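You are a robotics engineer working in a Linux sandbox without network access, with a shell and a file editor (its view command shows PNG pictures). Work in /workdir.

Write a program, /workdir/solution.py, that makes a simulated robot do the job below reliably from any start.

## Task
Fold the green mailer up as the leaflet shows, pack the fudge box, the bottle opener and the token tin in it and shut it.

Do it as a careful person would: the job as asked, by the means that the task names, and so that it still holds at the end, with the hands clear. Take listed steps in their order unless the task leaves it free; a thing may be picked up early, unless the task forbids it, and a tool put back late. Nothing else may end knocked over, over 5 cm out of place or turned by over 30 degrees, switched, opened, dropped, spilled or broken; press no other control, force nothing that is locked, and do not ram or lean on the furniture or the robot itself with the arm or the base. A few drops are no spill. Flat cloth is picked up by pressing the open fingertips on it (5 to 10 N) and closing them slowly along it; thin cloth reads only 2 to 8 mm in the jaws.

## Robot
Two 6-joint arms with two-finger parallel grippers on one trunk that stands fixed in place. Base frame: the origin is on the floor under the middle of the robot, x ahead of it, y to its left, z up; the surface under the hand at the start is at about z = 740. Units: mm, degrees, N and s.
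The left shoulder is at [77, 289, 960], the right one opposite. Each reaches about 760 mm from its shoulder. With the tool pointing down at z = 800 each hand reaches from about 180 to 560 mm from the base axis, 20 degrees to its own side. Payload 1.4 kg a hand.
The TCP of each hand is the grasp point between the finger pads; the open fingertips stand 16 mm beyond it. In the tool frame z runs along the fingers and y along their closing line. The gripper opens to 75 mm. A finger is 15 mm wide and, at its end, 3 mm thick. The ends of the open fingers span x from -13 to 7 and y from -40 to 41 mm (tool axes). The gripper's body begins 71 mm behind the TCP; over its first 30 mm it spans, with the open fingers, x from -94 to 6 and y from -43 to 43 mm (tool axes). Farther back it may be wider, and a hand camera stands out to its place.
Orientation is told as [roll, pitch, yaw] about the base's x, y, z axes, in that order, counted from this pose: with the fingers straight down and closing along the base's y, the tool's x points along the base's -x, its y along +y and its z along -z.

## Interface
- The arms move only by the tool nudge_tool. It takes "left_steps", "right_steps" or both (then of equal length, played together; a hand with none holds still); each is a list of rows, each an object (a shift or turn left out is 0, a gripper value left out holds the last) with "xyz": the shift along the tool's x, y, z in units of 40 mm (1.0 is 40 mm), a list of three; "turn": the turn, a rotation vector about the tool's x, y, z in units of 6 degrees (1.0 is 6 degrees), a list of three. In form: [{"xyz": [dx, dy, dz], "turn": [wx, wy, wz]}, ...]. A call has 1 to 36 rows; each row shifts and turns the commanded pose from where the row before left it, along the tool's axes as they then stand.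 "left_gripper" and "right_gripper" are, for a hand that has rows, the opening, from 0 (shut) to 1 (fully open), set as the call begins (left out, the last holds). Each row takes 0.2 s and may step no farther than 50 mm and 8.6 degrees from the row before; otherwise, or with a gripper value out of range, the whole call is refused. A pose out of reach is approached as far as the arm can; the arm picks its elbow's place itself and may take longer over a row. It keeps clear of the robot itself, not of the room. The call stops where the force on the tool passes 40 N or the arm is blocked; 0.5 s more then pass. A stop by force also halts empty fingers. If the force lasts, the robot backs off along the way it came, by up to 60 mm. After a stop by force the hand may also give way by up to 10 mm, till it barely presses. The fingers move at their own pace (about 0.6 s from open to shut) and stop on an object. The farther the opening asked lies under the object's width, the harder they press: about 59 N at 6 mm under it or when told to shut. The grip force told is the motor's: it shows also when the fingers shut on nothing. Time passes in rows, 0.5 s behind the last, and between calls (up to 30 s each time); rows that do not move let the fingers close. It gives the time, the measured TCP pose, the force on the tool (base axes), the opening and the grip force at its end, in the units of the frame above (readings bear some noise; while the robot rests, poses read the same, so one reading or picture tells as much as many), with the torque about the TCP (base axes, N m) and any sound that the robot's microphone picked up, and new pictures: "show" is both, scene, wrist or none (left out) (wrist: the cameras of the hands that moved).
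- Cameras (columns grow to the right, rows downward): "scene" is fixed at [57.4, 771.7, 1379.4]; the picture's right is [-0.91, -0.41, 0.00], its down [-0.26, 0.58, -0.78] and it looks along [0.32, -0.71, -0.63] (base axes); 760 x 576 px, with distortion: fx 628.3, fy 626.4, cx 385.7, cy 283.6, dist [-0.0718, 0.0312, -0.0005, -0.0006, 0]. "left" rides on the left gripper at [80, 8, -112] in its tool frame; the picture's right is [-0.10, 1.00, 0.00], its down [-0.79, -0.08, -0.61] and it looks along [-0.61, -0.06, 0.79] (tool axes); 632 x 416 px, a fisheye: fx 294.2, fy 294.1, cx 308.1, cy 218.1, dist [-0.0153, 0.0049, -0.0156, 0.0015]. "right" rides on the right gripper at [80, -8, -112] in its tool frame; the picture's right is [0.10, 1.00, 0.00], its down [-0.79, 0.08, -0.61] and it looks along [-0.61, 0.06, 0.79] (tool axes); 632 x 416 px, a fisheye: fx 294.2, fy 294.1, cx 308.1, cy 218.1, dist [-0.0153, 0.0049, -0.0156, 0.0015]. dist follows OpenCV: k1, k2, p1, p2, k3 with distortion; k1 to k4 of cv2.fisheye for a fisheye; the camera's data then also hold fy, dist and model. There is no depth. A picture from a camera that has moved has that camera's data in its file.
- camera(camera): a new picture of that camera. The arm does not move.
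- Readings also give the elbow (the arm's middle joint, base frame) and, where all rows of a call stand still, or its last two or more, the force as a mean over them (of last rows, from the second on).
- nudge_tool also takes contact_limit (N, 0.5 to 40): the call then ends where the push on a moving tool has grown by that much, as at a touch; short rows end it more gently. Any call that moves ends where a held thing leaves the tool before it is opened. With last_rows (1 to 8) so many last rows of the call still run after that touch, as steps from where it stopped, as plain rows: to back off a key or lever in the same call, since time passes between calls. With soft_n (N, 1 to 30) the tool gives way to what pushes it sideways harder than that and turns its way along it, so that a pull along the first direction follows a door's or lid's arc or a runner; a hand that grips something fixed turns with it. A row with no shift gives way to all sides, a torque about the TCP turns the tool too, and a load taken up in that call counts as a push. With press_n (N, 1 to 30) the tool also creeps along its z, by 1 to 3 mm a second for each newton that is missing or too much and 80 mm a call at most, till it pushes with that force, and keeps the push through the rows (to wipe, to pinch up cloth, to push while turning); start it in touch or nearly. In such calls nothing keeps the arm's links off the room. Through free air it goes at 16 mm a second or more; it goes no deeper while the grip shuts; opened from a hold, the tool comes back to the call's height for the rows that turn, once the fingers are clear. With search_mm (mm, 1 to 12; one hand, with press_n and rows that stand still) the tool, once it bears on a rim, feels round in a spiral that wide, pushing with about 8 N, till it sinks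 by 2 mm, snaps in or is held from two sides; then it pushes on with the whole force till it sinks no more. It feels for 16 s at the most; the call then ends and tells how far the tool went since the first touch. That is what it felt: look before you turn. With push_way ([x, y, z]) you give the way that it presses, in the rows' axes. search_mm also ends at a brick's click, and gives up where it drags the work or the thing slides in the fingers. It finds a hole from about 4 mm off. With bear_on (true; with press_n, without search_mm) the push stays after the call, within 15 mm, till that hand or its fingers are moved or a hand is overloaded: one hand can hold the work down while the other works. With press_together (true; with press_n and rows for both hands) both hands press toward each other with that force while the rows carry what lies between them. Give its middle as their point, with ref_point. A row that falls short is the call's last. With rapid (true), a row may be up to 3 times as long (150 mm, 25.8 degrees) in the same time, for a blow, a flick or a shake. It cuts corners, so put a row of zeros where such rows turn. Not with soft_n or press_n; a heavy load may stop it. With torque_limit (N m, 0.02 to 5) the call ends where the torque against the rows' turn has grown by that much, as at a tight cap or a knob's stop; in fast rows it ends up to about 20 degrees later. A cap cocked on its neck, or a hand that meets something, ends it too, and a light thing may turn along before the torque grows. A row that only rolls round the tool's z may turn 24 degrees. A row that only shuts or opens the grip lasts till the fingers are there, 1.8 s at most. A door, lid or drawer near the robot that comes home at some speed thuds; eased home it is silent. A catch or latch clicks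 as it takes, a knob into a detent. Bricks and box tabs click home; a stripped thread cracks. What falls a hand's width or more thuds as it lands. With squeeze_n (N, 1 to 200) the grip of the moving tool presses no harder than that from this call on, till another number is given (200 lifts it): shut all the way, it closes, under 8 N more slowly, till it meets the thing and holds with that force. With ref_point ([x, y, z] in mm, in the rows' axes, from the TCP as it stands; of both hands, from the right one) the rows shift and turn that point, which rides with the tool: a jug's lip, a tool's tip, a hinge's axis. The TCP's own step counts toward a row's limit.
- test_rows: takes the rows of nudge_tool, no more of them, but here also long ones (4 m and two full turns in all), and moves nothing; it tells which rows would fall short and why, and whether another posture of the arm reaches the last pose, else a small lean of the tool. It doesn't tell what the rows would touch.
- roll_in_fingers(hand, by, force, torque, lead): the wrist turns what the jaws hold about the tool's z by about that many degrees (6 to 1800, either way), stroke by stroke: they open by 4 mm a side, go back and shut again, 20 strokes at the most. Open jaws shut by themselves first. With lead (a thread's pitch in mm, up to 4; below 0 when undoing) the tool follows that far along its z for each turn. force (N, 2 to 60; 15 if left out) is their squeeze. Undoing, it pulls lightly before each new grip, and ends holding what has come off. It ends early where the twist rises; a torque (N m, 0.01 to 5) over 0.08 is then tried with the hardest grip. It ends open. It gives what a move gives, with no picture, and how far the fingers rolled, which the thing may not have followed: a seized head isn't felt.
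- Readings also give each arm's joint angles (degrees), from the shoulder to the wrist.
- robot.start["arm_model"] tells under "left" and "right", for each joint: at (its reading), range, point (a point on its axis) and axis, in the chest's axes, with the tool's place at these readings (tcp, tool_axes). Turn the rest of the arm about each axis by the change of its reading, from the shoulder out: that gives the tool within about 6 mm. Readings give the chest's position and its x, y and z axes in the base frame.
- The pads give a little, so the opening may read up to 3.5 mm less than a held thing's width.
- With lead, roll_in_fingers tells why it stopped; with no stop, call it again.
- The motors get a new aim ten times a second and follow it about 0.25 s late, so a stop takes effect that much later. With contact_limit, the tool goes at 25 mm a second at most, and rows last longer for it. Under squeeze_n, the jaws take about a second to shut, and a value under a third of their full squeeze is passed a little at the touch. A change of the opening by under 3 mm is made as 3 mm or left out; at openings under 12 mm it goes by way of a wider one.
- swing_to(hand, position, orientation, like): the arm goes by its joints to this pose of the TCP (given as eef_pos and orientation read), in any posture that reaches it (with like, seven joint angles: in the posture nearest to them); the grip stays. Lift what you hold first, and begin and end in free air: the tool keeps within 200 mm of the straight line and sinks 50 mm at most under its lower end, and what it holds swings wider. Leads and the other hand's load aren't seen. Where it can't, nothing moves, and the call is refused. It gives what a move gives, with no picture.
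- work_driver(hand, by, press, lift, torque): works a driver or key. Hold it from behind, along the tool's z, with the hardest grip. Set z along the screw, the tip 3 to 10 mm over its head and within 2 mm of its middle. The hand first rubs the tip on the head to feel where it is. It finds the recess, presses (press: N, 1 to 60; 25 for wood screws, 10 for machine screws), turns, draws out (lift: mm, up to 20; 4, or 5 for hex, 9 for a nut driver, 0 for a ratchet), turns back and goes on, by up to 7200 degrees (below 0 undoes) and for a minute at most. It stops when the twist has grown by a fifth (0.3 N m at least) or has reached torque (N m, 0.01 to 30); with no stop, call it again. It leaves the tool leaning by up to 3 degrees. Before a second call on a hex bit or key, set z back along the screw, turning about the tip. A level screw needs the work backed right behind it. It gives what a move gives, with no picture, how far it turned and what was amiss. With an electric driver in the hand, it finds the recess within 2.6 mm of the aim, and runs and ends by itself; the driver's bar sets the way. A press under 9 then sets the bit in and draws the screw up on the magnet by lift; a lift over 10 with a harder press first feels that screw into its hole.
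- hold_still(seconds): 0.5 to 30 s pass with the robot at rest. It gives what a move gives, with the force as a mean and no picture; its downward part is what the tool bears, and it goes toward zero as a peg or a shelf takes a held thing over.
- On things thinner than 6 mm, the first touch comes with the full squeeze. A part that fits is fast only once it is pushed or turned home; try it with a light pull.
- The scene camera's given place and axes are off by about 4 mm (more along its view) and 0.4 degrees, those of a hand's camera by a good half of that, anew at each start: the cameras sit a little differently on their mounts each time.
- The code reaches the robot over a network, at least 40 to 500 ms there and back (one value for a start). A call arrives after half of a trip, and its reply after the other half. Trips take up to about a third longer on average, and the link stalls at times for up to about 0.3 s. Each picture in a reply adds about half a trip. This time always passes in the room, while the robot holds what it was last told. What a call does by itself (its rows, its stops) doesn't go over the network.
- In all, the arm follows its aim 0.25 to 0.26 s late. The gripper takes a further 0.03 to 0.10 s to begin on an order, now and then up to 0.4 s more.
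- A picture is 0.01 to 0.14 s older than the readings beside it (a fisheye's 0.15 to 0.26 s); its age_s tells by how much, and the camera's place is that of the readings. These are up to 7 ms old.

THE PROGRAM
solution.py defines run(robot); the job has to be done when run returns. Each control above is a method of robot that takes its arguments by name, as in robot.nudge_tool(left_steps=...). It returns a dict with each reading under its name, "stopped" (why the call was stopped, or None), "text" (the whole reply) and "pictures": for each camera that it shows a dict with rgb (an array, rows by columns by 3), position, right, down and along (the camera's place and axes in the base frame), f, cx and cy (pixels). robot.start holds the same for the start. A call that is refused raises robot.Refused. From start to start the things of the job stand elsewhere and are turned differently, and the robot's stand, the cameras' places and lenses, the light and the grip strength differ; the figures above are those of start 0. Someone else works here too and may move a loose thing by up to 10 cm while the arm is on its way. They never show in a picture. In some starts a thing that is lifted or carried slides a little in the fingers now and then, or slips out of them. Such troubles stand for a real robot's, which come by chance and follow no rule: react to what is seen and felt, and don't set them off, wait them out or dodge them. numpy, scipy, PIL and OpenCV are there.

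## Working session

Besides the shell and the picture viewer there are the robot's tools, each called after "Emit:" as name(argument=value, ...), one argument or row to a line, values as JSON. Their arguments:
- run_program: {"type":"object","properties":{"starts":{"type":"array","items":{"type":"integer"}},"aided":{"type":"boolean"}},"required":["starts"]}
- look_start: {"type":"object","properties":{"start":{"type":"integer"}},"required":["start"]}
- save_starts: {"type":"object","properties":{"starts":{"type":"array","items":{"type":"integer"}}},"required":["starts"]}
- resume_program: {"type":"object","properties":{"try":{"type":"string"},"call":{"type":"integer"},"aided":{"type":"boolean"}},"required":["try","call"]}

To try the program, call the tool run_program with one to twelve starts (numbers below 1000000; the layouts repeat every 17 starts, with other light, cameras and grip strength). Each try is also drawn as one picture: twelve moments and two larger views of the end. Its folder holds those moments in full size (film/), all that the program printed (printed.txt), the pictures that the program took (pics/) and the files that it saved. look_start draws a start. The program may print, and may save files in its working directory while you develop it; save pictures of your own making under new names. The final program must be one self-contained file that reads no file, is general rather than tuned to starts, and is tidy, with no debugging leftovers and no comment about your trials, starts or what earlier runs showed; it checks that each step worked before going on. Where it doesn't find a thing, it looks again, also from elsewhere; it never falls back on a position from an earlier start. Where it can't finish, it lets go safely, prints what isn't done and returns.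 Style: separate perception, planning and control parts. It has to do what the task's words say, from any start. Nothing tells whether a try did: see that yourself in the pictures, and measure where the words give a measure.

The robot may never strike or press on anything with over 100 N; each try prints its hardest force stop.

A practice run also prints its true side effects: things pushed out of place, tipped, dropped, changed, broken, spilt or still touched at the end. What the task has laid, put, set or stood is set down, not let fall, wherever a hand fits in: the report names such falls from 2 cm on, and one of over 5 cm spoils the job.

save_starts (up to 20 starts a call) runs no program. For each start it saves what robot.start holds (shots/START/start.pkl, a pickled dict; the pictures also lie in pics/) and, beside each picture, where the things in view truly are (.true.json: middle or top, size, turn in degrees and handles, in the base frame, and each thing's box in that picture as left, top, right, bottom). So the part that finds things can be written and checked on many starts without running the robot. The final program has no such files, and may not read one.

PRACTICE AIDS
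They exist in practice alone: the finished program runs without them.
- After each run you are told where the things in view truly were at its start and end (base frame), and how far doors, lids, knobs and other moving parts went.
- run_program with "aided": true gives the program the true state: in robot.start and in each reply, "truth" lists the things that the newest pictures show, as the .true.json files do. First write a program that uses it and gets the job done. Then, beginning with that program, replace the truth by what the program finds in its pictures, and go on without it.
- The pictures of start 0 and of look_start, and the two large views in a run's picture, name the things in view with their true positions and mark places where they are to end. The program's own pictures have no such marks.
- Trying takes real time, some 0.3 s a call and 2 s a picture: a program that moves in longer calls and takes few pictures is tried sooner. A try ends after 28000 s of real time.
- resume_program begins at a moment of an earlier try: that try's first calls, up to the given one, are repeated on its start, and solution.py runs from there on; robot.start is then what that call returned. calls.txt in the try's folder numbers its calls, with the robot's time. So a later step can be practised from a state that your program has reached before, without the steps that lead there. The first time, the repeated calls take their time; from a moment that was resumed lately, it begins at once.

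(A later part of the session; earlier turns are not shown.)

```bash
cd /workdir && sed -n 1,420p src/g_job.py
```

```text
# ======================================================================
# Control: the steps of the job
# ======================================================================

TABLE_FRICTION = 0.55
PIN = 18
CLOSING_POSE = flat_pose(430, 0, -90)


def wall_force(angle, lever=52, width=190):
    """The push that holds a crease at this angle."""
    return 2.26 * width * np.radians(0.45 * angle + 5.5) / lever


def on_tuck(lid, tuck, lever, height):
    return on_panel("tuck", {"back": 89, "lid": lid, "tuck": tuck}, [0, 236.7 + lever, height])


def straddle(width, tilt, height, out=0):
    """Fingers astride the side wall, with the outer one's tip at this height and this far from the wall."""
    toe = np.array([100.5 + out, -20, height])
    return turn_about(toe, [0, tilt, 0]) @ hand(toe - [width / 2, 0, 0], 90, (0, -16))


class Job(Scout):
    def __init__(self, rig):
        super().__init__(rig)
        self.locked = set()   # the sides whose tabs were heard to lock

    def arm_at(self, side):
        """The arm on the robot's left (-1) or right (1)."""
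        return self.rig.left if side == LEFT else self.rig.right

    def lift(self, *arms, by=60):
        """Straight up; the fingers part first, so that nothing clings to them."""
        self.rig.move({arm: shift(0, 0, by) @ arm.goal for arm in arms}, grips={arm: max(arm.width, 14) for arm in arms}, wait=3)

    def come_down(self, poses, height=70, **options):
        """From above along the fingers, and slowly for the last bit."""
        self.rig.move({arm: [shift(*p[:3, 2] * z / p[2, 2]) @ p for z in (height, 15)] for arm, p in poses.items()},
                      speed=180, rest=2, **options)
        self.rig.move({arm: shift(0, 0, 2) @ p for arm, p in poses.items()}, speed=40)

    def turn_sideways(self):
        """Press a fingertip of each hand on the blank and slide it on toward its sideways pose."""
        rig, boxes = self.rig, turning_way(self.box, self.table)
        stages = int(np.abs(gap(boxes[1:], boxes[:-1])[:, 5].sum()) / 62) + 1
        boxes = boxes[np.linspace(0, (len(boxes) - 1) / stages, 7).round().astype(int)]
        ways = {}
        for arm, spot in zip(rig.arms, drag_spots(boxes, self.table)):
            track = np.array([apply(box, spot) for box in boxes])
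            ways[arm] = hand(track, -30 * arm.outward, arm.easy_lean(track) + [0, 12 if arm is rig.left else -20])
            log("spot", spot)
        rig.travel({arm: shift(0, 0, 110) @ way[0] for arm, way in ways.items()}, grips=dict.fromkeys(ways, 0), rest=0)
        self.come_down({arm: way[0] for arm, way in ways.items()})
        reach = {arm: np.linalg.norm(way[-1, :3, 3] - way[0, :3, 3]) for arm, way in ways.items()}
        press = {arm: 5 + 8 * reach[arm] / max(reach.values()) for arm in ways}   # the pivot rubs less if it is pressed lightly
        rig.press({arm: -press[arm] * UP for arm in ways})
        trim = {arm: np.zeros(3) for arm in ways}
        pushes = {arm: press[arm] * (TABLE_FRICTION * unit(np.diff(way[:, :3, 3], axis=0)) - UP) for arm, way in ways.items()}
        for part in ([0, 1], [2, 3], [4, 5], [5], [5]):
            rig.move({arm: way[1:][part] for arm, way in ways.items()}, speed=70, push={arm: pushes[arm][part] + trim[arm] for arm in ways})
            for arm in ways:
                trim[arm] = np.clip(trim[arm] + 0.15 * gap(arm.goal, arm.pose)[:3] * [1, 1, 0], -5, 5)
                note(f"slid {np.round(trim[arm], 1)}", arm, Bench(np.eye(4)))
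        rig.move({arm: shift(0, 0, 6) @ arm.pose for arm in ways}, speed=40)
        self.lift(*ways)
        self.box = boxes[-1]

    def pinch_up(self, arm, bench, edge, out, span, yaw, lean, squeeze=8, tilts=(26, 38)):
        """Raise a flat flap a little: one pad takes its edge, the other stands on the card behind its crease."""
        rig = self.rig
        edge, out = np.array([*edge, 0.0]), np.array([*out, 0.0])
        axis, heel = np.cross(out, UP), edge - span * out + BOARD * UP

        def stance(width, tilt, back=0):
            return bench.place(turn_about(heel, tilt * axis) @ hand(heel + (width / 2 - back) * out, yaw, bench.slack * lean))

        above = stance(75, -2, (75 - span) * 0.4)
        rig.move({arm: [shift(0, 0, z) @ above for z in (60, 12)]}, grips={arm: 75}, rest=2, squeeze_n=squeeze)
        rig.settle(arm)
        rig.move({arm: above}, speed=30, rest=0)
        rig.press({arm: -5 * UP}, 0.3)
        note("landed", arm, bench)
        rig.grip({arm: span})
        note("gathered", arm, bench)
        heel += ((bench.tip(arm) - heel) @ out - span / 2) * out
        rig.move({arm: stance(span, -2)}, push={arm: -6 * UP}, rest=0)
        rig.press({arm: bench.wrench(-18 * UP, -8 * out)}, 0.6)
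        on_heel = bench.wrench(-18 * UP - 3 * out, -span / 2 * out)
        for top in tilts:
            rig.grip({arm: span - 6})
            note("shut", arm, bench)
            rig.move({arm: [stance(span, t) for t in np.linspace(0, top, 4)[1:]]}, push={arm: on_heel}, speed=150)
            note("tilted", arm, bench)
            if top < tilts[-1]:
                rig.move({arm: [stance(75, top), stance(75, top / 2), stance(75, 0)]}, grips={arm: 75}, speed=100,
                         push={arm: bench.wrench(-18 * UP, -25 * out)})
                note("again", arm, bench)
                rig.move({arm: stance(span, 0)}, push={arm: bench.wrench(-18 * UP, -25 * out)}, rest=0)
        rig.grip({arm: 75}, squeeze_n=200)
        rig.move({arm: shift(*bench.vector(25 * out + 60 * UP)) @ arm.goal}, speed=100)
        note("pinched", arm, bench)

    def sweep(self, worker, poses, forces, holder, stand, speed=60, rest=1):
        """One hand pushes along poses while the other pins the base against that push."""
        forces = np.zeros((len(poses), 3)) + forces
        self.rig.move({worker: poses, holder: [stand] * len(poses)}, speed=speed, rest=rest,
                             push={worker: forces, holder: forces * [-1, -1, 0] - PIN * UP})

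    def drive(self, worker, poses, forces, holder, stand, bench, stride=2, gain=0.15):
        """Sweep in short stretches, and push harder or softer by how far the hand lags after each."""
        extra = aside = 0
        for first in range(0, len(poses), stride):
            part = slice(first, first + stride)
            ways = unit(forces[part])
            self.sweep(worker, poses[part], forces[part] + extra * ways + aside * bench.vector([1, 0, 0]), holder, stand, 70)
            note(f"drive {extra:.1f} {aside:.1f}", worker, bench)
            lag = gap(worker.goal, worker.pose)[:3]
            extra = np.clip(extra + gain * lag @ ways[-1], -2, 9)
            aside = np.clip(aside + 0.1 * lag @ bench.vector([1, 0, 0]), -3, 3)

    def push_wall(self, name, angles, bench, worker, grip, holder, stand, along=0, rest=3):
        """Push a long wall through these angles, near its top."""
        def tip(angle):
            return on_panel(name, {name: angle}, [along, np.sign(PANELS[name][1][1]) * 111, -3.2])

        forces = [wall_force(a) * unit(tip(a + 1) - tip(a - 1)) if a > before else np.zeros(3)
                  for a, before in zip(angles, [2 * angles[0] - angles[1], *angles])]
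        self.sweep(worker, bench.hand([tip(a) for a in angles], *grip), bench.vector(forces), holder, stand, 70, rest)
        note("pushed", worker, bench)

    def flatten(self, name, bench, worker, grips, holder, stand, along=0):
        """Press a long wall that leans far in almost flat, so that it springs back to upright."""
        def tip(angle):
            return on_panel(name, {name: angle}, [along, np.sign(PANELS[name][1][1]) * 112, -2])

        angles = np.array([148, 154, 160, 160, 160, 160])
        forces = [(wall_force(a) + 0.3 * (a - 138)) * unit(tip(a + 1) - tip(a - 1)) for a in angles]
        self.drive(worker, bench.hand([tip(a) for a in angles], *grips), bench.vector(forces), holder, stand, bench, 1, 0.4)

    def dwell(self, seconds=5):
        """A crease that is held for some seconds springs back less."""
        self.rig.take(self.rig.robot.hold_still(seconds=seconds))
        note("held")

    def sideways_bench(self):
        """With +x toward the robot; also the arms by the front wall and by the lid."""
        return Bench(self.box, -1, np.clip((self.box[0, 3] - 345) / 75, 0.1, 1)), self.rig.right, self.rig.left

    def loosen_front(self):
        bench, arm, _ = self.sideways_bench()
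        self.pinch_up(arm, bench, (30, -121.8), (0, -1), 67, 180, (22, 0))

    def loosen_tuck(self):
        bench, _, arm = self.sideways_bench()
        self.pinch_up(arm, bench, (0, 294.4), (0, 1), 65, 180, (22, 0))

    def fold_back(self):
        bench, holder, worker = self.sideways_bench()
        grip, stand = (180, (8, 52)), bench.hand([12, -32, 2], 180, (12, -52))
        self.come_down({worker: bench.hand([0, 307, 3], *grip), holder: stand}, 50, grips={worker: 0, holder: 0})
        self.rig.press({holder: -PIN * UP})
        self.sweep(worker, bench.hand([[0, 307, 5], [0, 282, 5]], *grip), bench.vector([0, -1, 0]), holder, stand, 40, 2)
        note("under", worker, bench)
        tips = [on_panel("tuck", {"back": 42 * t, "lid": 18 * t, "tuck": 15 + 10 * t}, [0, 294.4, -3.2])
                - 14 * unit([0, 0.7, 1]) for t in np.linspace(0.15, 1, 7)]
        self.sweep(worker, bench.hand(tips, *grip), 0, holder, stand, 80)
        note("raised", worker, bench)
        tips = [on_panel("lid", {"back": b, "lid": l}, [0, y, -3.2]) for b, l, y in ((52, 18, 215), (60, 14, 170), (68, 8, 130))]
        self.sweep(worker, bench.hand(tips, *grip), bench.vector([[0, -1, 0.5], [0, -2.5, 0.5], [0, -4, 1]]), holder, stand, 80)
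        note("slid", worker, bench)
        self.push_wall("back", np.linspace(75, 140, 6), bench, worker, grip, holder, stand, rest=0)
        self.flatten("back", bench, worker, (180, (8, 40)), holder, stand)
        self.push_wall("back", [140, 120, 100, 85, 70], bench, worker, grip, holder, stand, rest=0)
        self.rig.move({worker: bench.hand([0, 130, 50], *grip), holder: holder.goal @ shift(0, 0, -45)}, grips={holder: 14}, wait=4, speed=60)
        note("holder up", holder, bench)
        self.rig.move({holder: shift(*bench.vector([0, -65, 50])) @ holder.goal})
        note("holder off", holder, bench)

    def fold_front(self):
        bench, worker, stop = self.sideways_bench()
        stand = bench.hand([30, 65, 0], 180, (10, 45))
        # wall angle, lean of the hand, the fingertips' y and z, force along y and z
        way = np.array([[19, 16, -136, 5, 0, 0], [19, 16, -120, 5, 4, 0], [27, 13, -118, 11, 6, 0],
                        [36, 10, -115, 17, 6, 0], [48, 6, -108, 25, 6, 0], [60, 3, -98, 32, 6, -0.5],
                        [75, 0, -83, 39, 6, -1], [90, 0, -67, 44, 6, -1.5], [105, 0, -49, 48, 7, -2],
                        [118, 10, -35, 47, 7.5, -3], [130, 20, -27, 42, 7.5, -5], [141, 28, -20, 35, 7.5, -7]])
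        poses = bench.hand(np.column_stack([30 + 0 * way[:, 0], way[:, 2:4]]), 180, np.column_stack([15 + 0 * way[:, 0], -way[:, 1]]))
        forces = bench.vector(np.column_stack([0 * way[:, 0], way[:, 4:]]))
        self.come_down({worker: poses[0], stop: stand}, 45, grips={worker: 0, stop: 0})
        self.rig.press({stop: -PIN * UP})
        self.drive(worker, poses[1:], forces[1:], stop, stand, bench)
        self.flatten("front", bench, worker, (180, (15, -28)), stop, stand, 30)
        self.push_wall("front", [140, 120, 100, 85, 70], bench, worker, (180, (15, -25)), stop, stand, 30, 0)
        self.rig.move({worker: bench.hand([30, -130, 110], 180, (15, -20)), stop: shift(*bench.vector([0, 90, 70])) @ stop.goal}, wait=2)

    def grip_card(self, *arms, **options):
        self.rig.grip(dict.fromkeys(arms, 0), **options)
        if not all(1 < arm.width < 5 for arm in arms):
            raise Trouble("the fingers missed the card")

    def turn_square(self):
        """Take the mailer by its front wall and turn it on toward its square pose."""
        rig = self.rig
        arm, way = plan_turn([rig.right, rig.left], self.box, square_pose(self.table))
        rig.travel({arm: shift(0, 0, 85) @ way[0]}, grips={arm: 50}, rest=0)
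        rig.move({arm: [shift(0, 0, 40) @ way[0], way[0]]}, speed=120, rest=2)
        self.grip_card(arm)
        note("gripped", arm, Bench(self.box))
        in_hand = inv(arm.pose) @ self.box
        rig.move({arm: way}, speed=120, rest=2)
        self.box = laid_flat(arm.pose @ in_hand)
        rig.grip({arm: 40})
        self.lift(arm, by=80)

    def pin_base(self, side):
        """The other arm pins the mailer at its far end, while the arm on this side works."""
        holder, far = self.arm_at(-side), Bench(self.box, -side)
        stand = far.hand([93.5, -15, 65], 90, (8, -16)) if -side in self.locked else far.hand([52, -20, 2], 86, (18, -21))
        above = shift(0, 0, TABLE_Z + 112 - stand[2, 3]) @ stand
        self.rig.move({holder: above}, grips={holder: 0}, speed=200, rest=0)
        self.come_down({holder: stand}, 40)
        self.rig.press({holder: -PIN * UP})
        note("pinned", holder, far)
        return holder, stand

    def fold_ears(self, side):
        bench, worker = Bench(self.box, side), self.arm_at(side)
        self.rig.move({worker: bench.hand([200, -10, 110], 35, (30, -10))}, grips={worker: 0})
        holder, stand = self.pin_base(side)
        # ear angle, the hand's yaw and lean
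        back_grips = [[-58, 62, 41, 0], [0, 55, 42, -8], [22, 45, 39, -20], [45, 35, 32, -30], [90, 22, 21, -40], [147, 20, 20, -40]]
        front_grips = [[-58, 20, 25, -15], [90, 20, 22, -5], [140, 20, 27, 0]]
        for wall, way, grips in (("back", 1, np.array(back_grips)), ("front", -1, np.array(front_grips))):
            if self.angles[wall + " ear", side] > 70:
                continue
            ear = wall + " ear", 1

            def tip(angle, lever=33):
                return on_panel(ear, {wall: 88, ear: angle}, [95 + lever, way * 74, -6])

            def pose(angle, lever=33):
                yaw, *lean = [np.interp(angle, grips[:, 0], column) for column in grips.T[1:]]
                return bench.hand(tip(angle, lever), yaw, lean)

            start, around = pose(-60, 44), np.array([[75, -35, 45], [55, 18, 15], [12, 18, 0], [0, 3, 0]]) * [1, way, 1]
            for part in (around[:2], around[2:]):
                self.sweep(worker, [shift(*bench.vector(v)) @ start for v in part], 0, holder, stand, 140, 0)
            note("behind", worker, bench)
            angles = [-30, 0, 22, 45, 68, 90, 110, 127, grips[-1, 0]]
            forces = bench.vector([wall_force(a + 25, 40, 36) * unit((tip(a + 1) - tip(a - 1)) * [1, 1, 0]) for a in angles])
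            self.steer({worker: [pose(a) for a in angles], holder: [stand] * len(angles)},
                       {worker: forces, holder: -forces - PIN * UP}, bench)
            self.dwell(3)
            back = [pose(a) for a in (120, 85, 48)]
            self.sweep(worker, back + [shift(*bench.vector([55, -25 * way, 45])) @ back[-1]], 0, holder, stand, 130, 0)
            note("let go", worker, bench)
        self.lift(holder, by=110)

    def right_walls(self, side, walls):
        """Pinch an ear and draw it down to the floor and a little up again; that stands its wall upright."""
        rig, arm, bench = self.rig, self.arm_at(side), Bench(self.box, side)
        holder, _ = self.pin_base(side)
        for wall in walls:
            inward = np.array([1, -1 if wall == "back" else 1, 1])
            hold = bench.hand([96, -29, 42] * inward, 90, (0, -46 if wall == "back" else -20))
            rig.travel({arm: shift(*bench.vector([30, 0, 0])) @ hold @ shift(0, 0, -90)}, grips={arm: 40}, rest=0)
            self.come_down({arm: hold}, 45)
            self.grip_card(arm, squeeze_n=8)
            note("ear held", arm, bench)
            rig.move({arm: shift(*bench.vector([-1, 7, -5.5] * inward)) @ hold}, push={arm: bench.vector([0, 1.5, -3] * inward)}, speed=30)
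            rig.press({arm: bench.vector([0, 3, -8] * inward)}, 0.6)
            note("ear down", arm, bench)
            rig.move({arm: shift(*bench.vector([0, -2.2, 1.6] * inward)) @ arm.pose}, rest=2)
            rig.settle(arm)
            note("ear up", arm, bench)
            rig.move({arm: [arm.goal @ shift(0, 0, -z) for z in (20, 75)]}, grips={arm: 36}, wait=4, squeeze_n=200)
            note("ear free", arm, bench)
        self.lift(holder, by=110)

    def raise_side(self, side):
        """Tip the mailer by its front wall, so that a finger gets under the flat side, and lift that side."""
        rig, worker, holder = self.rig, self.arm_at(side), self.arm_at(-side)
        outer, top, inner = (("outer", 1), ("top", 1), ("inner", 1))
        bench, far, lean = Bench(self.box, side), Bench(self.box, -side), (48, -8)
        hold = hand([35, -61, 44], 180, (8, -2))
        rig.travel({holder: far.place(shift(0, 0, 75) @ hold), worker: bench.hand([255, -15, 110], 90, lean)},
                   grips={holder: 45, worker: 0}, rest=0)
        rig.move({holder: [far.place(shift(0, 0, z) @ hold) for z in (40, 0)],
                  worker: bench.hand([[255, -15, z] for z in (60, 25)], 90, lean)}, rest=2)
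        self.grip_card(holder)
        in_hand = inv(holder.pose) @ self.box
        rig.move({holder: far.place(turn_about([98, 0, 0], [0, 8, 0]) @ hold)}, push={holder: 1.0 * UP}, speed=60)
        note("tipped", holder, far)
        rig.move({worker: bench.hand([[245, -15, 9], [216, -15, 9]], 90, lean)}, speed=60)
        note("under", worker, bench)
        rig.move({holder: far.place(hold)}, speed=60)
        self.box = laid_flat(holder.pose @ in_hand)
        bench = Bench(self.box, side)
        rig.grip({holder: 30})
        note("down", holder, far)
        self.lift(holder, by=50)
        holder, stand = self.pin_base(side)
        tips = [on_panel(inner, {outer: 45 * t, top: 17 * t, inner: 15 * t}, [228.7, -15, -3.2])
                - 13 * unit([0.6, 0, 1]) for t in np.linspace(0.25, 1, 5)]
        self.sweep(worker, bench.hand(tips + [[125, -15, 75]], 90, lean), bench.vector([-1, 0, 0.5]), holder, stand, 70)
        note("raised", worker, bench)
        rig.grip({worker: 47})
        return holder, stand

    def reach_around_side(self, side):
        """Take a side that is half rolled between the open fingers."""
        worker, bench = self.arm_at(side), Bench(self.box, side)
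        self.rig.travel({worker: bench.place(straddle(47, 48, 100, 85))}, grips={worker: 47})
        holder, stand = self.pin_base(side)
        self.sweep(worker, bench.place([straddle(47, 48, *spot) for spot in ((55, 75), (37, 52), (45, 25))]), 0, holder, stand, 80)
        note("around", worker, bench)
        return holder, stand

    def roll_over(self, bench, worker, holder, stand):
        """The open fingers stand the outer wall up and roll the rest over it."""
        def go(stages, push, speed):
            self.sweep(worker, bench.place([straddle(47, *stage) for stage in stages]), bench.vector(push), holder, stand, speed, 2)
            note(f"rolling {push[0]:.1f}", worker, bench)

        go([(48, 53, 8)], [-2, 0, 0], 80)
        go([(32, 53, 2), (18, 54)], [-1, 0, -1.5], 80)
        push = np.array([-1, 0, -2.0])
        for stage in ((12, 52), (5, 44), (0, 33)):
            push[0] += 0.25 * (gap(worker.goal, worker.pose)[:3] @ bench.vector([1, 0, 0]))
            go([stage], push, 60)
            push += [-0.7, 0, -0.7]
        self.rig.move({worker: bench.place(straddle(28, -3, 20))}, push={worker: bench.vector([-2, 0, -4])}, speed=40, grips={worker: 28})
        note("near", worker, bench)

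    def lock_tabs(self, side):
        """Squeeze the double wall and draw it down till its tabs click; then press its top home."""
        rig, worker, bench, clicks = self.rig, self.arm_at(side), Bench(self.box, side), self.rig.clicks

        def go(tilt, height, push=(0, 0, 0), **options):
            rig.move({worker: bench.place(straddle(11, tilt, height))}, push={worker: bench.vector(push)}, **options)

        for force in (18, 23, 23):
            go(0, 25, (-1, 0, 0), speed=30, grips={worker: 0}, rest=3)
            note("shut", worker, bench)
            if not 6 < worker.width < 12:
                raise Trouble("the side wall is not between the fingers")
            bench = Bench(bench.frame @ shift(bench.tip(worker)[0] - 95, 0, 0) @ np.diag([side, 1, 1, 1]), side)
            try:
                go(-5, 23, -8 * UP, speed=30, grips={worker: 0}, squeeze_n=force - 2)
                note("tilt", worker, bench)
                go(-3, 15, -force * UP, speed=15)
                note("dragged", worker, bench)
                rig.move({worker: worker.pose}, rest=0)
            finally:
                if rig.clicks > clicks:
                    self.locked.add(side)
            go(0, 27, grips={worker: 45 if side in self.locked else 15}, wait=2, rest=0, squeeze_n=200)
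            note("open", worker, bench)
            if side in self.locked:
                break
        go(3, 82, grips={worker: 45})
        if side in self.locked:
            self.come_down({worker: bench.hand([92, -15, 65], 90, (0, -16))}, 17, grips={worker: 0})
            rig.press({worker: -16 * UP})
            note("pressed", worker, bench)

    def roll_side(self, side):
        half_rolled = self.angles["outer", side] > 30
        if -side not in self.locked:
            self.right_walls(-side, ["back", "front"] if half_rolled else ["back"])
        holder, stand = self.reach_around_side(side) if half_rolled else self.raise_side(side)
        try:
            self.roll_over(Bench(self.box, side), self.arm_at(side), holder, stand)
            self.lock_tabs(side)
        finally:
            if side in self.locked:
                self.angles.update({("inner", side): 90, ("back ear", side): 89, ("front ear", side): 89})
        self.lift(*self.rig.arms, by=100)

    def is_rolled(self, side):
        return side in self.locked and self.angles["outer", side] > 80

    def approach(self, arm, item, grip):
        """Hover over the item and look at it; False if it no longer lies where it was."""
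        self.rig.travel({arm: shift(0, 0, 60) @ item.pose @ grip}, grips={arm: 75})
        view = self.rig.look(arm)
        score, pose = find_item(view, item, item.pose, 50)
        log("approach", item.name, score, gap(pose, item.pose))
        if score < SURE - 0.1:
            if not self.spot(item, [view]):
                self.search(item)
            return False
        moved, item.pose = gap(pose, item.pose), pose
        note_item(item)
        return np.linalg.norm(moved[:2]) < 25 and abs(moved[5]) < 15

    def take_up(self, arm, item, grip):
        """Close the fingers on the item; False if they hold nothing."""
        rig, pick = self.rig, item.pose @ grip
        rig.move({arm: shift(0, 0, 24) @ pick}, grips={arm: min(75, item.grip_width + 28)}, rest=2)
        rig.settle(arm)
        rig.move({arm: pick}, speed=45, rest=2)
        note("at item", arm, Bench(item.pose))
        rig.grip({arm: 0}, squeeze_n=30)
        rig.grip({arm: 0})
        note("gripped", arm, Bench(item.pose))
        rig.carrying = abs(arm.width - item.grip_width) < 6
        if rig.carrying:
            return True
        self.set_free(arm, 75)
        return False

    def set_free(self, arm, width):
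        self.rig.carrying = False
        self.rig.move({arm: [arm.goal @ shift(0, 0, -z) for z in (30, 75)]}, grips={arm: width}, wait=3, squeeze_n=200)
```

```bash
cd /workdir && sed -n 420,740p src/g_job.py
```

```text
    def drag_item(self, arm, item, way):
        """Pull an item that lies too awkwardly for a grip, with the fingertips on its top."""
        rig, before = self.rig, item.pose
        if not self.approach(arm, item, inv(before) @ way[0]):
            return
        way = shift(*(item.pose - before)[:3, 3]) @ way
        rig.move({arm: shift(0, 0, 14) @ way[0]}, grips={arm: 0}, rest=2)
        rig.settle(arm)
        rig.move({arm: way[0]}, speed=40)
        rig.press({arm: -6 * UP}, 0.3)
        note("on item", arm, Bench(item.pose))
        rig.move({arm: way[1:]}, push={arm: 6 * (TABLE_FRICTION * unit(way[-1, :3, 3] - way[0, :3, 3]) - UP)}, speed=80)
        item.pose = shift(*(arm.pose - way[0])[:2, 3], 0) @ item.pose
        self.lift(arm, by=70)

    def move_aside(self, item, zone):
        """Bring an item toward a free spot within easy reach, outside the zone."""
        rig, arm, obstacles = self.rig, self.arm_at(item.side), panel_edges(self.box, self.angles)
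        others = np.vstack([i.footprint() for i in self.items if i is not item] + [obstacles[:, :2]])
        spot = free_spot(item, arm, self.table, zone, others)
        targets = flat_pose(*spot, yaw_of(item.pose) + np.array([0, 45, -45, 90, -90]))
        plan = plan_carry(arm, item, item.grips(np.arange(-32, 33, 8)), targets, obstacles)
        log("aside", item.name, spot, plan is not None)
        if plan is None:
            return self.drag_item(arm, item, plan_drag(arm, item, spot, obstacles))
        grip, target = plan
        if self.approach(arm, item, grip) and self.take_up(arm, item, grip):
            rig.move({arm: shift(0, 0, 42) @ arm.goal})
            rig.travel({arm: shift(0, 0, 42) @ target @ grip}, speed=150)
            rig.move({arm: shift(0, 0, 12) @ target @ grip}, rest=0)
            rig.move({arm: shift(0, 0, -1) @ target @ grip}, speed=40, rest=2)
            item.pose = target
            self.set_free(arm, item.grip_width + 20)

    def in_the_way(self):
        zone = work_zone(self.box, self.table)
        return [item for item in self.items if zone.distance(item.footprint()).min() < 0]

    def clear_space(self):
        """Move one of the items out of the way; the outer ones go first."""
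        item = max(self.in_the_way(), key=lambda item: abs(item.pose[1, 3]))
        self.move_aside(item, work_zone(self.box, self.table))

    def put_in(self, arm, item, grip, slot):
        """Carry the item over the wall and set it down on the floor of the box."""
        rig, side = self.rig, item.side
        if not self.take_up(arm, item, grip):
            return
        tilt = turn_about(slot[:3, 3], [item.tilt, 0, 0])
        place = shift(0, 0, abs(np.sin(np.radians(item.tilt))) * item.grip_width / 2) @ tilt @ slot
        above = tilt @ shift(0, 0, 82) @ inv(tilt) @ place
        beside = shift(side * 230 - above[0, 3], -25 - above[1, 3], 0) @ above
        rig.move({arm: shift(0, 0, 42) @ arm.goal}, rest=0)
        rig.travel({arm: self.box @ beside @ grip}, speed=150)
        item.pose = arm.pose @ inv(grip)
        score, pose = find_item(rig.look(arm), item, item.pose, 12)
        log("in hand", score, gap(inv(item.pose) @ pose, np.eye(4)))
        if score > SURE - 0.15:
            grip = inv(pose) @ arm.pose
        box = self.box
        if self.measure([self.arm_at(-side)], {}) and self.lies_at(box, 6, 3):
            self.box = box
        rig.move({arm: self.box @ above @ grip}, rest=2)
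        note("above", arm, Bench(self.box))
        rig.settle(arm)
        rig.move({arm: self.box @ blend(place, above, 0.27) @ grip}, speed=70, rest=2)
        rig.settle(arm)
        note("in", arm, Bench(self.box))
        rig.move({arm: self.box @ shift(0, 0, -1) @ place @ grip}, speed=40, rest=2)
        note("down", arm, Bench(self.box))
        item.pose, rig.carrying = self.box @ slot, False
        rig.move({arm: self.box @ above @ grip}, grips={arm: arm.width + 7}, wait=3, speed=90, squeeze_n=200)
        rig.grip({arm: 75})
        score, pose = find_item(rig.look(arm), item, item.pose, 25)
        log("in box", score, apply(inv(self.box), pose[:3, 3]), yaw_of(inv(self.box) @ pose))
        rig.move({arm: self.box @ shift(0, -15, 30) @ beside @ grip}, speed=200, rest=0)
        if score > SURE - 0.15:
            item.pose = pose
            note_item(item)
        else:
            self.search(item)

    def is_packed(self, item):
        return (np.abs(apply(inv(self.box), item.pose[:3, 3])[:2]) < [80, 48]).all()

    def pack(self, item):
        """Put the item in; one that is not handy for that is first brought nearer."""
        arm, obstacles = self.arm_at(item.side), panel_edges(self.box, self.angles)
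        slots = flat_pose(item.slot[0] * self.items[-1].side, item.slot[1], item.turns, BOARD)
        plan = plan_carry(arm, item, item.grips([0]), self.box @ slots, obstacles, -item.side * self.box[:3, 0])
        if plan is None:
            self.move_aside(item, Zone(obstacles + 70 * unit(obstacles - self.box[:3, 3])))
        elif self.approach(arm, item, plan[0]):
            self.put_in(arm, item, plan[0], inv(self.box) @ plan[1])

    def steer(self, ways, forces, bench, grips=None, gain=0.12):
        """Follow poses one by one, {arm: poses}; the expected forces are trimmed by how far each hand lags."""
        trim = {arm: np.zeros(3) for arm in ways}
        for i in range(max(len(way) for way in ways.values())):
            self.rig.move({arm: way[i] for arm, way in ways.items()}, push={arm: forces[arm][i] + trim[arm] for arm in ways},
                          speed=70, grips=grips)
            for arm in ways:
                trim[arm] = np.clip(trim[arm] + gain * gap(arm.goal, arm.pose)[:3], -3, 3)
                note(f"steer {np.round(trim[arm] @ bench.frame[:3, :3], 1)}", arm, bench)

    def crease_lid(self):
        """Press the lid down once, so that it will stay half shut when the wings are in."""
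        rig, arm, bench = self.rig, self.arm_at(RIGHT), Bench(self.box)

        def pose(lid, along, lean):
            return bench.hand(on_panel("tuck" if along > 115 else "lid", {"back": 89, "lid": lid, "tuck": 21}, [15, 122 + along, -4]), 22, lean)

        # lid angle, how far along the lid the fingertip is, lean; a long lever keeps the box from sliding
        stages = [(-12, 160, (50, -3)), (10, 159, (43, 0)), (30, 157, (34, 0)), (48, 152, (26, -3)), (60, 128, (20, -6)),
                  (74, 102, (15, -10)), (88, 95, (15, -10))]
        start = shift(*bench.vector([0, 14, 0])) @ pose(*stages[0])
        rig.travel({arm: shift(*bench.vector([110, -10, 25])) @ start}, grips={arm: 0})
        rig.move({arm: [shift(*bench.vector([30, 0, 25])) @ start, start]})
        for stage in stages:
            rig.move({arm: pose(*stage)}, push={arm: -max(0, stage[0] / 25) * UP}, speed=80)
            note("creasing", arm, bench)
        self.dwell()
        rig.move({arm: bench.hand([25, -31, 150], 22, (20, -10))}, speed=60)
        rig.move({arm: bench.hand([140, -40, 190], 60, (25, -25))})

    def fold_wings(self):
        rig, wing = self.rig, ("wing", 1)
        benches = {self.arm_at(side): Bench(self.box, side) for side in (LEFT, RIGHT)}
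        leans = {rig.left: 34, rig.right: 29}

        def hold(arm, lid, angle):
            on_wing = inv(panel_poses({"back": 90})[wing]) @ hand([122, 59, 136], 180, (leans[arm], 0))
            return benches[arm].place(panel_poses({"back": 89, "lid": lid, wing: angle})[wing] @ on_wing)

        def go(stages, down=0, **options):
            rig.move({arm: [hold(arm, *stage) for stage in stages] for arm in benches}, push={arm: -down * UP for arm in benches}, **options)
            for arm, b in benches.items(): note("wing", arm, b)

        rig.travel({arm: hold(arm, 48, 0) @ shift(15, 0, -70) for arm in benches}, grips={arm: 70 for arm in benches})
        go([(48, 0)], speed=80, rest=2)
        self.grip_card(*benches)
        self.box = CLOSING_POSE
        benches = {self.arm_at(side): Bench(self.box, side) for side in (LEFT, RIGHT)}
        go([(40, 0)], 1, speed=60)
        go([(13, 0)], 3, speed=100)
        go([(13, a) for a in np.linspace(0, 50, 4)], 3, speed=120)
        go([(13, a) for a in np.linspace(50, 95, 4)], 3, speed=120, rest=2)
        go([(25, 95)], 2, speed=100)
        go([(43, 92)], 1, speed=90, rest=2)
        rig.move({arm: arm.goal @ shift(0, 0, -36) for arm in benches}, grips={arm: 16 for arm in benches}, wait=3, speed=60)
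        for arm, b in benches.items(): note("let go", arm, b)
        rig.move({arm: [shift(*b.vector([40, 0, 0])) @ arm.goal, b.hand([185, -50, 150], 90, (20, -45))] for arm, b in benches.items()})

    def push_tuck(self, hold, width, stages):
        """Push through stages of (two numbers for the pose, force back, force down); the other hand backs the box."""
        worker, stop, bench = self.arm_at(LEFT), self.arm_at(RIGHT), Bench(self.box)
        forces = np.array([[0, back, -down] for *_, back, down in stages])
        self.steer({worker: [hold(*stage[:2]) for stage in stages], stop: [stop.goal] * len(stages)},
                   {worker: bench.vector(forces), stop: bench.vector(forces * [0, -1, 0])}, bench, {worker: width})

    def measure_lid(self, arm, lid, tuck):
        if not self.measure([arm], {"lid": lid, "tuck": tuck}):
            self.angles.update(lid=lid, tuck=tuck)

    def tuck_in(self):
        """First a finger's side bends the tuck by its edge, then the open fingers lead it behind the front wall."""
        rig, worker, stop, bench = self.rig, self.arm_at(LEFT), self.arm_at(RIGHT), Bench(self.box)

        def by_tip(lid, tuck):
            return bench.hand(on_tuck(lid, tuck, 42, -3), 0, (-27, -15))

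        def by_edge(lid, tuck):
            lean = np.interp(lid + tuck, [70, 110, 150], [18, 5, -9])
            return bench.hand(on_tuck(lid, tuck, 58, 1.3), 0, (-27, lean)) @ shift(0, -8.5, 19)

        def astride(lid, tuck):
            lean = np.interp(lid + tuck, [140, 170], [40, 30])
            return bench.hand(on_tuck(lid, tuck, 42, -1), 0, (-18, -lean)) @ shift(0, 24, 0)

        def on_lid(lid, lean):
            return bench.hand(on_panel("lid", {"back": 89, "lid": lid}, [0, 197, -1]), 0, (-18, -lean)) @ shift(0, -29, 0)

        stand, aside = bench.hand([-10, 65, 42], 192, (48, 14)), bench.hand([165, 75, 70], 170, (45, -5))
        lid, tuck = self.angles["lid"], min(self.angles["tuck"], 10)
        rig.travel({stop: aside, worker: shift(*bench.vector([-70, -10, 30])) @ by_tip(lid - 2, tuck)}, grips={stop: 0, worker: 0}, rest=0)
        rig.move({stop: [shift(*bench.vector([x, 12, 0])) @ stand for x in (90, 0)],
                  worker: [shift(0, 0, z) @ by_tip(lid - 2, tuck) for z in (25, 10)]}, rest=0)
        rig.move({stop: stand, worker: by_tip(lid, tuck)}, speed=40)
        rig.move({worker: [by_tip(a, 10) for a in (lid / 2 + 24, 49)]}, push={worker: -1.0 * UP}, speed=60, rest=2)
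        note("lid down", worker, bench)
        rig.move({worker: [shift(*bench.vector([0, -45, 35])) @ worker.goal, shift(*bench.vector([0, -35, 15])) @ by_edge(49, 5)]}, rest=2)
        self.measure_lid(worker, 47, 10)
        bench, lid, tuck = Bench(self.box), self.angles["lid"], self.angles["tuck"]
        rig.move({worker: shift(*bench.vector([0, -12, 8])) @ by_edge(lid, tuck)}, rest=2)
        rig.settle(worker)
        rig.move({worker: by_edge(lid, tuck)}, speed=40)
        note("at edge", worker, bench)
        self.push_tuck(by_edge, 0, [(lid, tuck + 9, 6, 4), (48, 30, 7, 3.5), (48, 44, 7, 3), (48, 58, 7, 2.8), (48, 72, 7, 2.6),
                                 (48, 84, 7, 2.5), (47, 95, 6.5, 2.5)])
        self.dwell()
        rig.move({worker: [by_edge(48, a) for a in (85, 70, 55)] + [shift(*bench.vector([0, -25, 8])) @ by_edge(48, 50)],
                  stop: [stand] * 4}, speed=80)
        note("released", worker, bench)
        rig.move({worker: shift(*bench.vector([0, -75, 5])) @ astride(45, 15)}, rest=0)
        rig.move({worker: astride(45, 15)}, grips={worker: 48}, rest=2)
        self.measure_lid(worker, 47, 54)
        bench, lid, tuck = Bench(self.box), self.angles["lid"], self.angles["tuck"]
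        rig.move({worker: astride(lid, tuck - 16), stop: bench.hand([-10, 65, 42], 192, (48, 14))}, rest=2)
        rig.settle(worker)
        rig.move({worker: astride(lid, tuck)}, speed=40)
        note("at face", worker, bench)
        self.push_tuck(astride, 48, [(lid + 1, tuck + 12, 3.3, 2.6), (50, 82, 4, 2.6), (51, 94, 4.5, 2.6), (53, 105, 5, 2.6),
                                 (57, 110, 4.5, 3), (63, 110, 4, 3.4), (67, 109, 3.5, 3.8)])
        self.push_tuck(on_lid, 58, [(70, 22, 0, 4), (73, 12, 0, 4), (78, 4, 0, 5), (84, -2, 0, 6), (90, -5, 0, 8)])
        rig.move({worker: [shift(0, 0, z) @ worker.goal for z in (10, 50, 110)],
                  stop: [stop.goal, shift(*bench.vector([0, 12, 0])) @ stop.goal, aside]}, speed=100)

    def shut_lid(self):
        rig, worker, bench = self.rig, self.arm_at(LEFT), Bench(self.box)
        grip = 0, (-12, -4)
        rig.move({worker: bench.hand([0, -32, 110], *grip)}, grips={worker: 0})
        for z, force in ((85, 2), (72, 5), (64, 9)):
            rig.move({worker: bench.hand([0, -32, z], *grip)}, push={worker: -force * UP}, speed=40)
            note("shutting", worker, bench)
        self.dwell()
        self.lift(worker, by=100)

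    def lies_at(self, target, within, turned):
        off = gap(self.box, target)
        return np.linalg.norm(off[:2]) < within and abs(off[5]) < turned

    def stages(self):
        """The job in its order."""
        def both(name, angle):
            return {(name, LEFT): angle, (name, RIGHT): angle}

        def folded(least):
            return lambda: all(self.angles[name] > angle for name, angle in least.items())

        def sideways(within, turned):
            return Stage("turn the blank", self.turn_sideways, {}, lambda: self.lies_at(sideways_pose(self.table), within, turned), 8)

        def square(within, turned):
            return Stage("turn the mailer", self.turn_square, {"front": 88}, lambda: self.lies_at(square_pose(self.table), within, turned), 5)

        still_sideways, still_square = sideways(35, 14), square(30, 10)
        yield Stage("clear the space", self.clear_space, {}, lambda: not self.in_the_way(), 12)
        yield sideways(15, 6)
        yield Stage("loosen the front wall", self.loosen_front, {"front": 20}, folded({"front": 10}), 6, still_sideways)
        yield Stage("loosen the tuck", self.loosen_tuck, {"tuck": 21}, folded({"tuck": 10}), 6, still_sideways)
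        yield Stage("raise the back wall", self.fold_back, {"back": 91, "lid": -6, "tuck": 18, **both("back ear", -40)},
                    folded({"back": 82}), 3, still_sideways)
        yield Stage("raise the front wall", self.fold_front, {"front": 90, **both("front ear", -29)}, folded({"front": 82}), 3)
        yield square(20, 6)
        for side, hand_name in ((LEFT, "left"), (RIGHT, "right")):
            ears = [("back ear", side), ("front ear", side)]
            yield Stage(f"fold the {hand_name} ears", partial(self.fold_ears, side), {**dict.fromkeys(ears, 84), "back": 83, "front": 83},
                        folded(dict.fromkeys(ears, 70)), 4, still_square)
        for side, hand_name in ((RIGHT, "right"), (LEFT, "left")):
            yield Stage(f"roll the {hand_name} side", partial(self.roll_side, side),
                        {("outer", side): 90, ("top", side): 90, "back": 88, "front": 88}, partial(self.is_rolled, side), 4, still_square)
        for item in self.items:
            yield Stage(f"pack the {item.name}", partial(self.pack, item), {}, partial(self.is_packed, item), 8, still_square)
        yield Stage("crease the lid", self.crease_lid, {"lid": 53, "tuck": 20, **both("wing", -11)}, folded({"lid": 38}), 3)
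        yield Stage("fold the wings", self.fold_wings, {"lid": 39, "tuck": 4, **both("wing", 87)}, folded(both("wing", 72)), 3)
        yield Stage("tuck the lid in", self.tuck_in, {"lid": 91, "tuck": 88}, folded({"lid": 75, "tuck": 75}), 3)
        yield Stage("shut the lid", self.shut_lid, {"lid": 91}, folded({"lid": 86}), 3)

    def back_off(self):
        """Let go, and draw both hands out along their fingers and then up."""
        rig = self.rig
        rig.carrying = False
        for arm in rig.arms:
            if arm.goal[2, 3] < 900:
                try:
                    rig.move({arm: [arm.pose @ shift(0, 0, -z) for z in (5, 70)]}, grips={arm: min(75, arm.width + 16)},
                             wait=3, speed=80, squeeze_n=200)
                    rig.move({arm: shift(0, 30 * arm.outward, max(0, 900 - arm.goal[2, 3])) @ arm.goal})
                except Trouble as trouble:
                    log("while backing off:", trouble)

    def achieve(self, stage):
        """Work at a stage, and measure the mailer after each try, until it is done."""
        for _ in range(stage.tries):
            if stage.done():
                return
            if stage.first:
                self.achieve(stage.first)
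            try:
                stage.action()
            except Trouble as trouble:
                log("TROUBLE", trouble)
                self.back_off()
            self.locate(stage.changes)
        if not stage.done():
            raise Trouble(f"it did not work to {stage.name}")


# changes: the crease angles that the action is meant to leave; first: a stage that has to hold before each try
Stage = namedtuple("Stage", "name action changes done tries first", defaults=[None])


def run(robot):
    job = Job(Rig(robot))
    to_do = list(job.stages())
    try:
        job.survey()
        while to_do:
            job.achieve(to_do[0])
            to_do.pop(0)
        print("The mailer is folded, packed and shut.")
    except (Trouble, robot.Refused) as trouble:
        job.back_off()
        print(f"Stopped: {trouble}. Not done: {', '.join(stage.name for stage in to_do)}.")
```

```bash
cd /workdir && cat src/f_scout.py src/f_plan.py
```

```text
# ======================================================================
# Control: looking around
# ======================================================================

# The left hand's x, y, z and yaw; the right hand mirrors it.
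STAND_BACK = (370, 230, 960, 0)
LOOKOUTS = [(300, 380, 950, 0), (330, 400, 950, -85), (440, 330, 940, 40), (420, 200, 960, -50), (290, 300, 950, -30)]
# Around the blank: x, y, z, yaw and lean.
SIGHTING_POSES = [(20, 30, 160, -20, -20, 10), (40, 60, 110, -50, -20, 20), (-40, 90, 90, 20, 0, 30), (60, -40, 80, -70, -30, 10),
                  (0, -40, 130, 0, -35, -10), (-70, 20, 70, -100, -20, 15), (50, 110, 70, 40, -20, 10), (20, 0, 90, -35, -30, -10)]
SURE = 0.55   # a match at least this good is the item


class Scout:
    """What is known of the table, the mailer and the items, and the moves that find it out."""

    def __init__(self, rig):
        self.rig = rig
        self.items = things_to_pack()
        self.box = self.table = None
        self.angles = dict.fromkeys(CREASES, 0.0)

    def go_to(self, lookout, *arms, opening=0):
        x, y, z, yaw = lookout
        arms = arms or self.rig.arms
        goals = {arm: hand([x, arm.outward * y, z], arm.outward * yaw) for arm in arms}
        self.rig.travel(goals, grips=dict.fromkeys(arms, opening))
        for arm in arms:
            if np.abs(arm.aim_q - arm.q).max() > 3:
                log("ASTRAY", arm.name, arm.aim_q - arm.q)
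                self.rig.anchor(arm)
                self.rig.travel({arm: goals[arm]})

    def sight(self, arm):
        """Look at the flat blank and learn from it how the arm errs. view.camera is None if it is not seen."""
        view = self.rig.look(arm)
        tips = finger_tips(view, arm.nominal_mount)
        if tips is not None:
            arm.tips.append(tips)
            arm.mount = fit_mount(view, arm.nominal_mount, np.median(arm.tips, 0))
        view.camera = sight_blank(view, self.box)
        if view.camera is not None:
            if self.box is None:
                self.box = laid_flat(view.pose @ inv(view.camera))
            log(arm.name, "off", gap(self.box @ view.camera, view.pose), len(arm.tips))
            arm.sightings.append((view.q, view.camera))
            self.box = calibrate(self.rig.arms, self.box)
        return view

    def sight_from(self, lookout):
        self.go_to(lookout, opening=75)
        return [self.sight(arm) for arm in self.rig.arms]

    def sight_closely(self, arm):
        s, (x, y) = arm.outward, (400, 0) if self.box is None else self.box[:2, 3]
        middle = np.array([np.clip(x, 380, 450), s * np.clip(s * y / 2, 0, 80), TABLE_Z])
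        self.go_to(LOOKOUTS[0], *[other for other in self.rig.arms if other is not arm], opening=75)
        views = []
        for x, y, z, yaw, ahead, aside in SIGHTING_POSES:
            self.rig.travel({arm: hand(middle + [x, s * y, z], s * yaw, (ahead, s * aside))}, speed=170, rest=3)
            views.append(self.sight(arm))
        self.go_to(STAND_BACK, arm, opening=75)
        return views

    def survey(self):
        """Find the blank, calibrate the arms on it, and find the table's edges and the items."""
        arms = self.rig.arms
        for _ in range(3):
            self.box = None
            for arm in arms:
                arm.sightings = []
            first = self.sight_from(LOOKOUTS[0]) + self.sight_from(STAND_BACK)
            close = [view for arm in arms for view in self.sight_closely(arm)]
            last = self.sight_from(STAND_BACK)
            views = first + close + last
            for view in views:
                view.pose = view.arm.camera_at(view.q)
            moves = [np.linalg.norm(gap(view.pose @ inv(view.camera), self.box)[:3]) for view in views if view.camera is not None]
            log("moves", moves)
            if min(len(arm.sightings) for arm in arms) >= 6 and sorted(moves)[-2] < 6:
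                break
        else:
            raise Trouble("the flat mailer is not found, or it does not lie still")
        self.table = Table(views)
        for item in self.items:
            if not self.spot(item, first + last):
                self.search(item)

    def spot(self, item, views):
        """Look for an item all over the table."""
        matches = [find_item(view, item, flat_pose(450, 0, 0), (350, 640)) for view in views]
        score, pose = max(matches, key=lambda match: match[0] - (self.table.room(match[1][:3, 3]) < -60))
        log("spot", item.name, score, pose[:2, 3], yaw_of(pose))
        if score > SURE:
            item.pose = pose
        return score > SURE

    def search(self, item):
        for lookout in [STAND_BACK] + LOOKOUTS:
            self.go_to(lookout)
            if self.spot(item, [self.rig.look(arm) for arm in self.rig.arms]):
                return
        raise Trouble(f"the {item.name} is not found")

    def measure(self, arms, changes):
        """Measure the mailer from where these hands are; False if that fails."""
        found = measure_mailer([self.rig.look(arm) for arm in arms], self.box, self.angles, changes)
        if found:
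            self.box, self.angles = found
        return bool(found)

    def locate(self, changes):
        """Stand back and measure the mailer. changes: the crease angles that the last step was meant to leave."""
        for lookout in (STAND_BACK, LOOKOUTS[0], LOOKOUTS[-1]):
            self.go_to(lookout)
            if self.measure(self.rig.arms, changes):
                return
        raise Trouble("the mailer is not found")


# ======================================================================
# Planning
# ======================================================================

def distances(points, others):
    """From each point to the nearest of the others."""
    return spatial.cKDTree(others).query(points)[0]


def panel_edges(box, angles):
    """Points along the edges of the mailer's panels."""
    poses = panel_poses(angles)
    outlines = [apply(box @ poses[name], np.pad(panel[3], ((0, 0), (0, 1)))) for name, panel in PANELS.items()]
    return np.vstack([np.linspace(o, np.roll(o, 1, 0), 6).reshape(-1, 3) for o in outlines])


class Zone:
    """The convex part of the table that spans some points."""

    def __init__(self, points):
        self.sides = spatial.ConvexHull(points[:, :2]).equations

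    def distance(self, points):
        return (points[..., :2] @ self.sides[:, :2].T + self.sides[:, 2]).max(-1)


def sideways_pose(table):
    """Where the long walls are folded: the lid lies to the robot's left."""
    return flat_pose(min(max(table.far - 245, table.near + 105), 425), 0, 0)


def square_pose(table):
    """Where all later steps are done: the front wall faces the robot."""
    return flat_pose(np.clip(table.near + 85, 405, 430), 0, -90)


def turning_way(box, table, count=25):
    """Poses that lead the flat blank to its sideways pose, clear of the leaflet."""
    shares, target = np.linspace(0, 1, count), sideways_pose(table)
    x, y = np.linspace(box[:2, 3], target[:2, 3], count).T
    yaw = (1 - shares) * (wrap(yaw_of(box) + 45) - 45)
    over = np.array([apply(pose, RIM)[:, 0].max() for pose in flat_pose(x, y, yaw)]) - (table.far - 8)
    return flat_pose(x - np.maximum(0, over - max(0, over[0]) * (1 - shares)), y, yaw)


def work_zone(box, table):
    """What the mailer and the hands will sweep over until the packing."""
    for_hands = [apply(sideways_pose(table), [[-20, 420, 0], [110, 420, 0]]),
                 apply(square_pose(table), [[x, y, 0] for x in (-335, 335) for y in (-75, 100)])]
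    return Zone(np.vstack([apply(pose, RIM) for pose in turning_way(box, table)] + for_hands))


def drag_spots(boxes, table):
    """A spot on the flat card for each hand: far apart, on the table and in reach all the way."""
    grid = np.mgrid[-210:211:15, -105:271:15].reshape(2, -1).T
    ring = 14 * np.array([[1, 0], [0, 1], [-1, 0], [0, -1]])
    spots = np.array([[*p, BOARD] for p in grid if on_blank(p + ring).all()])
    tracks = np.array([apply(box, spots)[:, :2] for box in boxes])
    on_base = (np.abs(spots[:, :2]) < [110, 70]).all(1)
    worth = []
    for side in (1, -1):
        far = np.linalg.norm(tracks - [60, 300 * side], axis=-1).max(0)
        worth.append(-2 * np.maximum(0, far - 500) - 60 * on_base - 1000 * (tracks[..., 0].min(0) < max(table.near + 30, 305)))
    apart = np.minimum((tracks[:, :, None, 1] - tracks[:, None, :, 1]).min(0), 300)
    left, right = np.unravel_index((apart + worth[0][:, None] + worth[1] - 0.01 * np.abs(spots).sum(1)).argmax(), apart.shape)
    return spots[left], spots[right]


def plan_turn(arms, box, target):
    """The first arm that can, and its poses that lead the mailer by the front wall toward a target, as far as one grip reaches."""
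    boxes = blend(box, target, np.linspace(0, 1, 13))
    ways = np.array([boxes @ hand([along, -61, 42], yaw, (lean, -2)) for along in (35, -35) for yaw in (0, 180) for lean in (0, 10, -10)])
    for arm in arms:
        ease = np.minimum.accumulate(np.minimum(arm.ease(ways), arm.ease(shift(0, 0, 85) @ ways)), axis=1)
        best = np.clip(ease, 0, 25).sum(1) + 1000 * (ease > 0).sum(1)
        if best.max() >= 2000:
            return arm, ways[best.argmax(), ease[best.argmax()] > 0]
    raise Trouble("the front wall is out of reach")


def free_spot(item, arm, table, zone, others):
    """The best place for an item: on the open table, outside the zone, handy for the arm, with a clear way to it."""
    home, here = arm.chain.points[0, :2], item.pose[:2, 3]
    spots = np.mgrid[290:541:12, -540:541:12].reshape(2, -1).T.astype(float)
    spots = spots[(spots[:, 1] * home[1] > 0) & (table.room(spots) > item.radius + 10)]
    if not len(spots):
        raise Trouble("there is no free place on the table")
    way = distances(np.linspace(here, spots, 12)[1:], others).min(0)
    worth = (2 * np.minimum(zone.distance(spots) - item.radius, 15)
             + np.minimum(distances(spots, others) - item.radius, 40) + 0.3 * np.minimum(way - item.radius, 5)
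             - 0.5 * np.maximum(0, np.linalg.norm(spots - home, axis=1) - 420) - 0.3 * np.maximum(0, 330 - spots[:, 0])
             - 0.02 * np.linalg.norm(spots - here, axis=1))
    return spots[worth.argmax()]


def plan_drag(arm, item, spot, obstacles):
    """Fingertip poses that pull an item toward a spot by its top."""
    start = item.pose[:2, 3]
    end = start + (spot - start) * min(1, 160 / np.linalg.norm(spot - start))
    track = np.linspace([*start, TABLE_Z + item.height + 3], [*end, TABLE_Z + item.height + 3], 5)
    options = [(turn, more) for turn in (0, -45, 45, -90, 90) for more in (0, 8, -12, -24)]
    ways = np.array([hand(track, arm.bearing(start) + turn, arm.easy_lean(track, more)) for turn, more in options]) @ shift(-5, 0, 0)
    ease = np.minimum(arm.ease(ways, obstacles).min(1), arm.ease(shift(0, 0, 65) @ ways[:, 0], obstacles))
    best = (np.minimum(ease, 8) - np.abs(options) @ [0.01, 0.1]).argmax()
    if ease[best] < -5:
        raise Trouble(f"the {item.name} is out of reach")
    return ways[best]


def plan_carry(arm, item, grips, targets, obstacles, bulk=None):
    """The grip and the target pose that suit the arm best, or None; bulk is the way the hand has to face at the target."""
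    picks = item.pose @ grips
    at_pick = np.minimum(arm.ease(picks, obstacles), arm.ease(shift(0, 0, 65) @ picks, obstacles))
    places = targets[:, None] @ grips
    usable = np.broadcast_to(at_pick > 0, places.shape[:2]).copy()
    if bulk is not None:
        usable &= -places[..., :3, 0] @ bulk > 0.99
    if not usable.any():
        return None
    target, grip = np.nonzero(usable)
    ease = np.minimum(np.minimum(at_pick[grip], arm.ease(places[usable], obstacles if bulk is None else None)), 25)
    best = (ease - 10 * np.linalg.norm(grips[grip, :2, 2], axis=1) - 0.1 * target).argmax()
    return (grips[grip[best]], targets[target[best]]) if ease[best] > 0 else None
```

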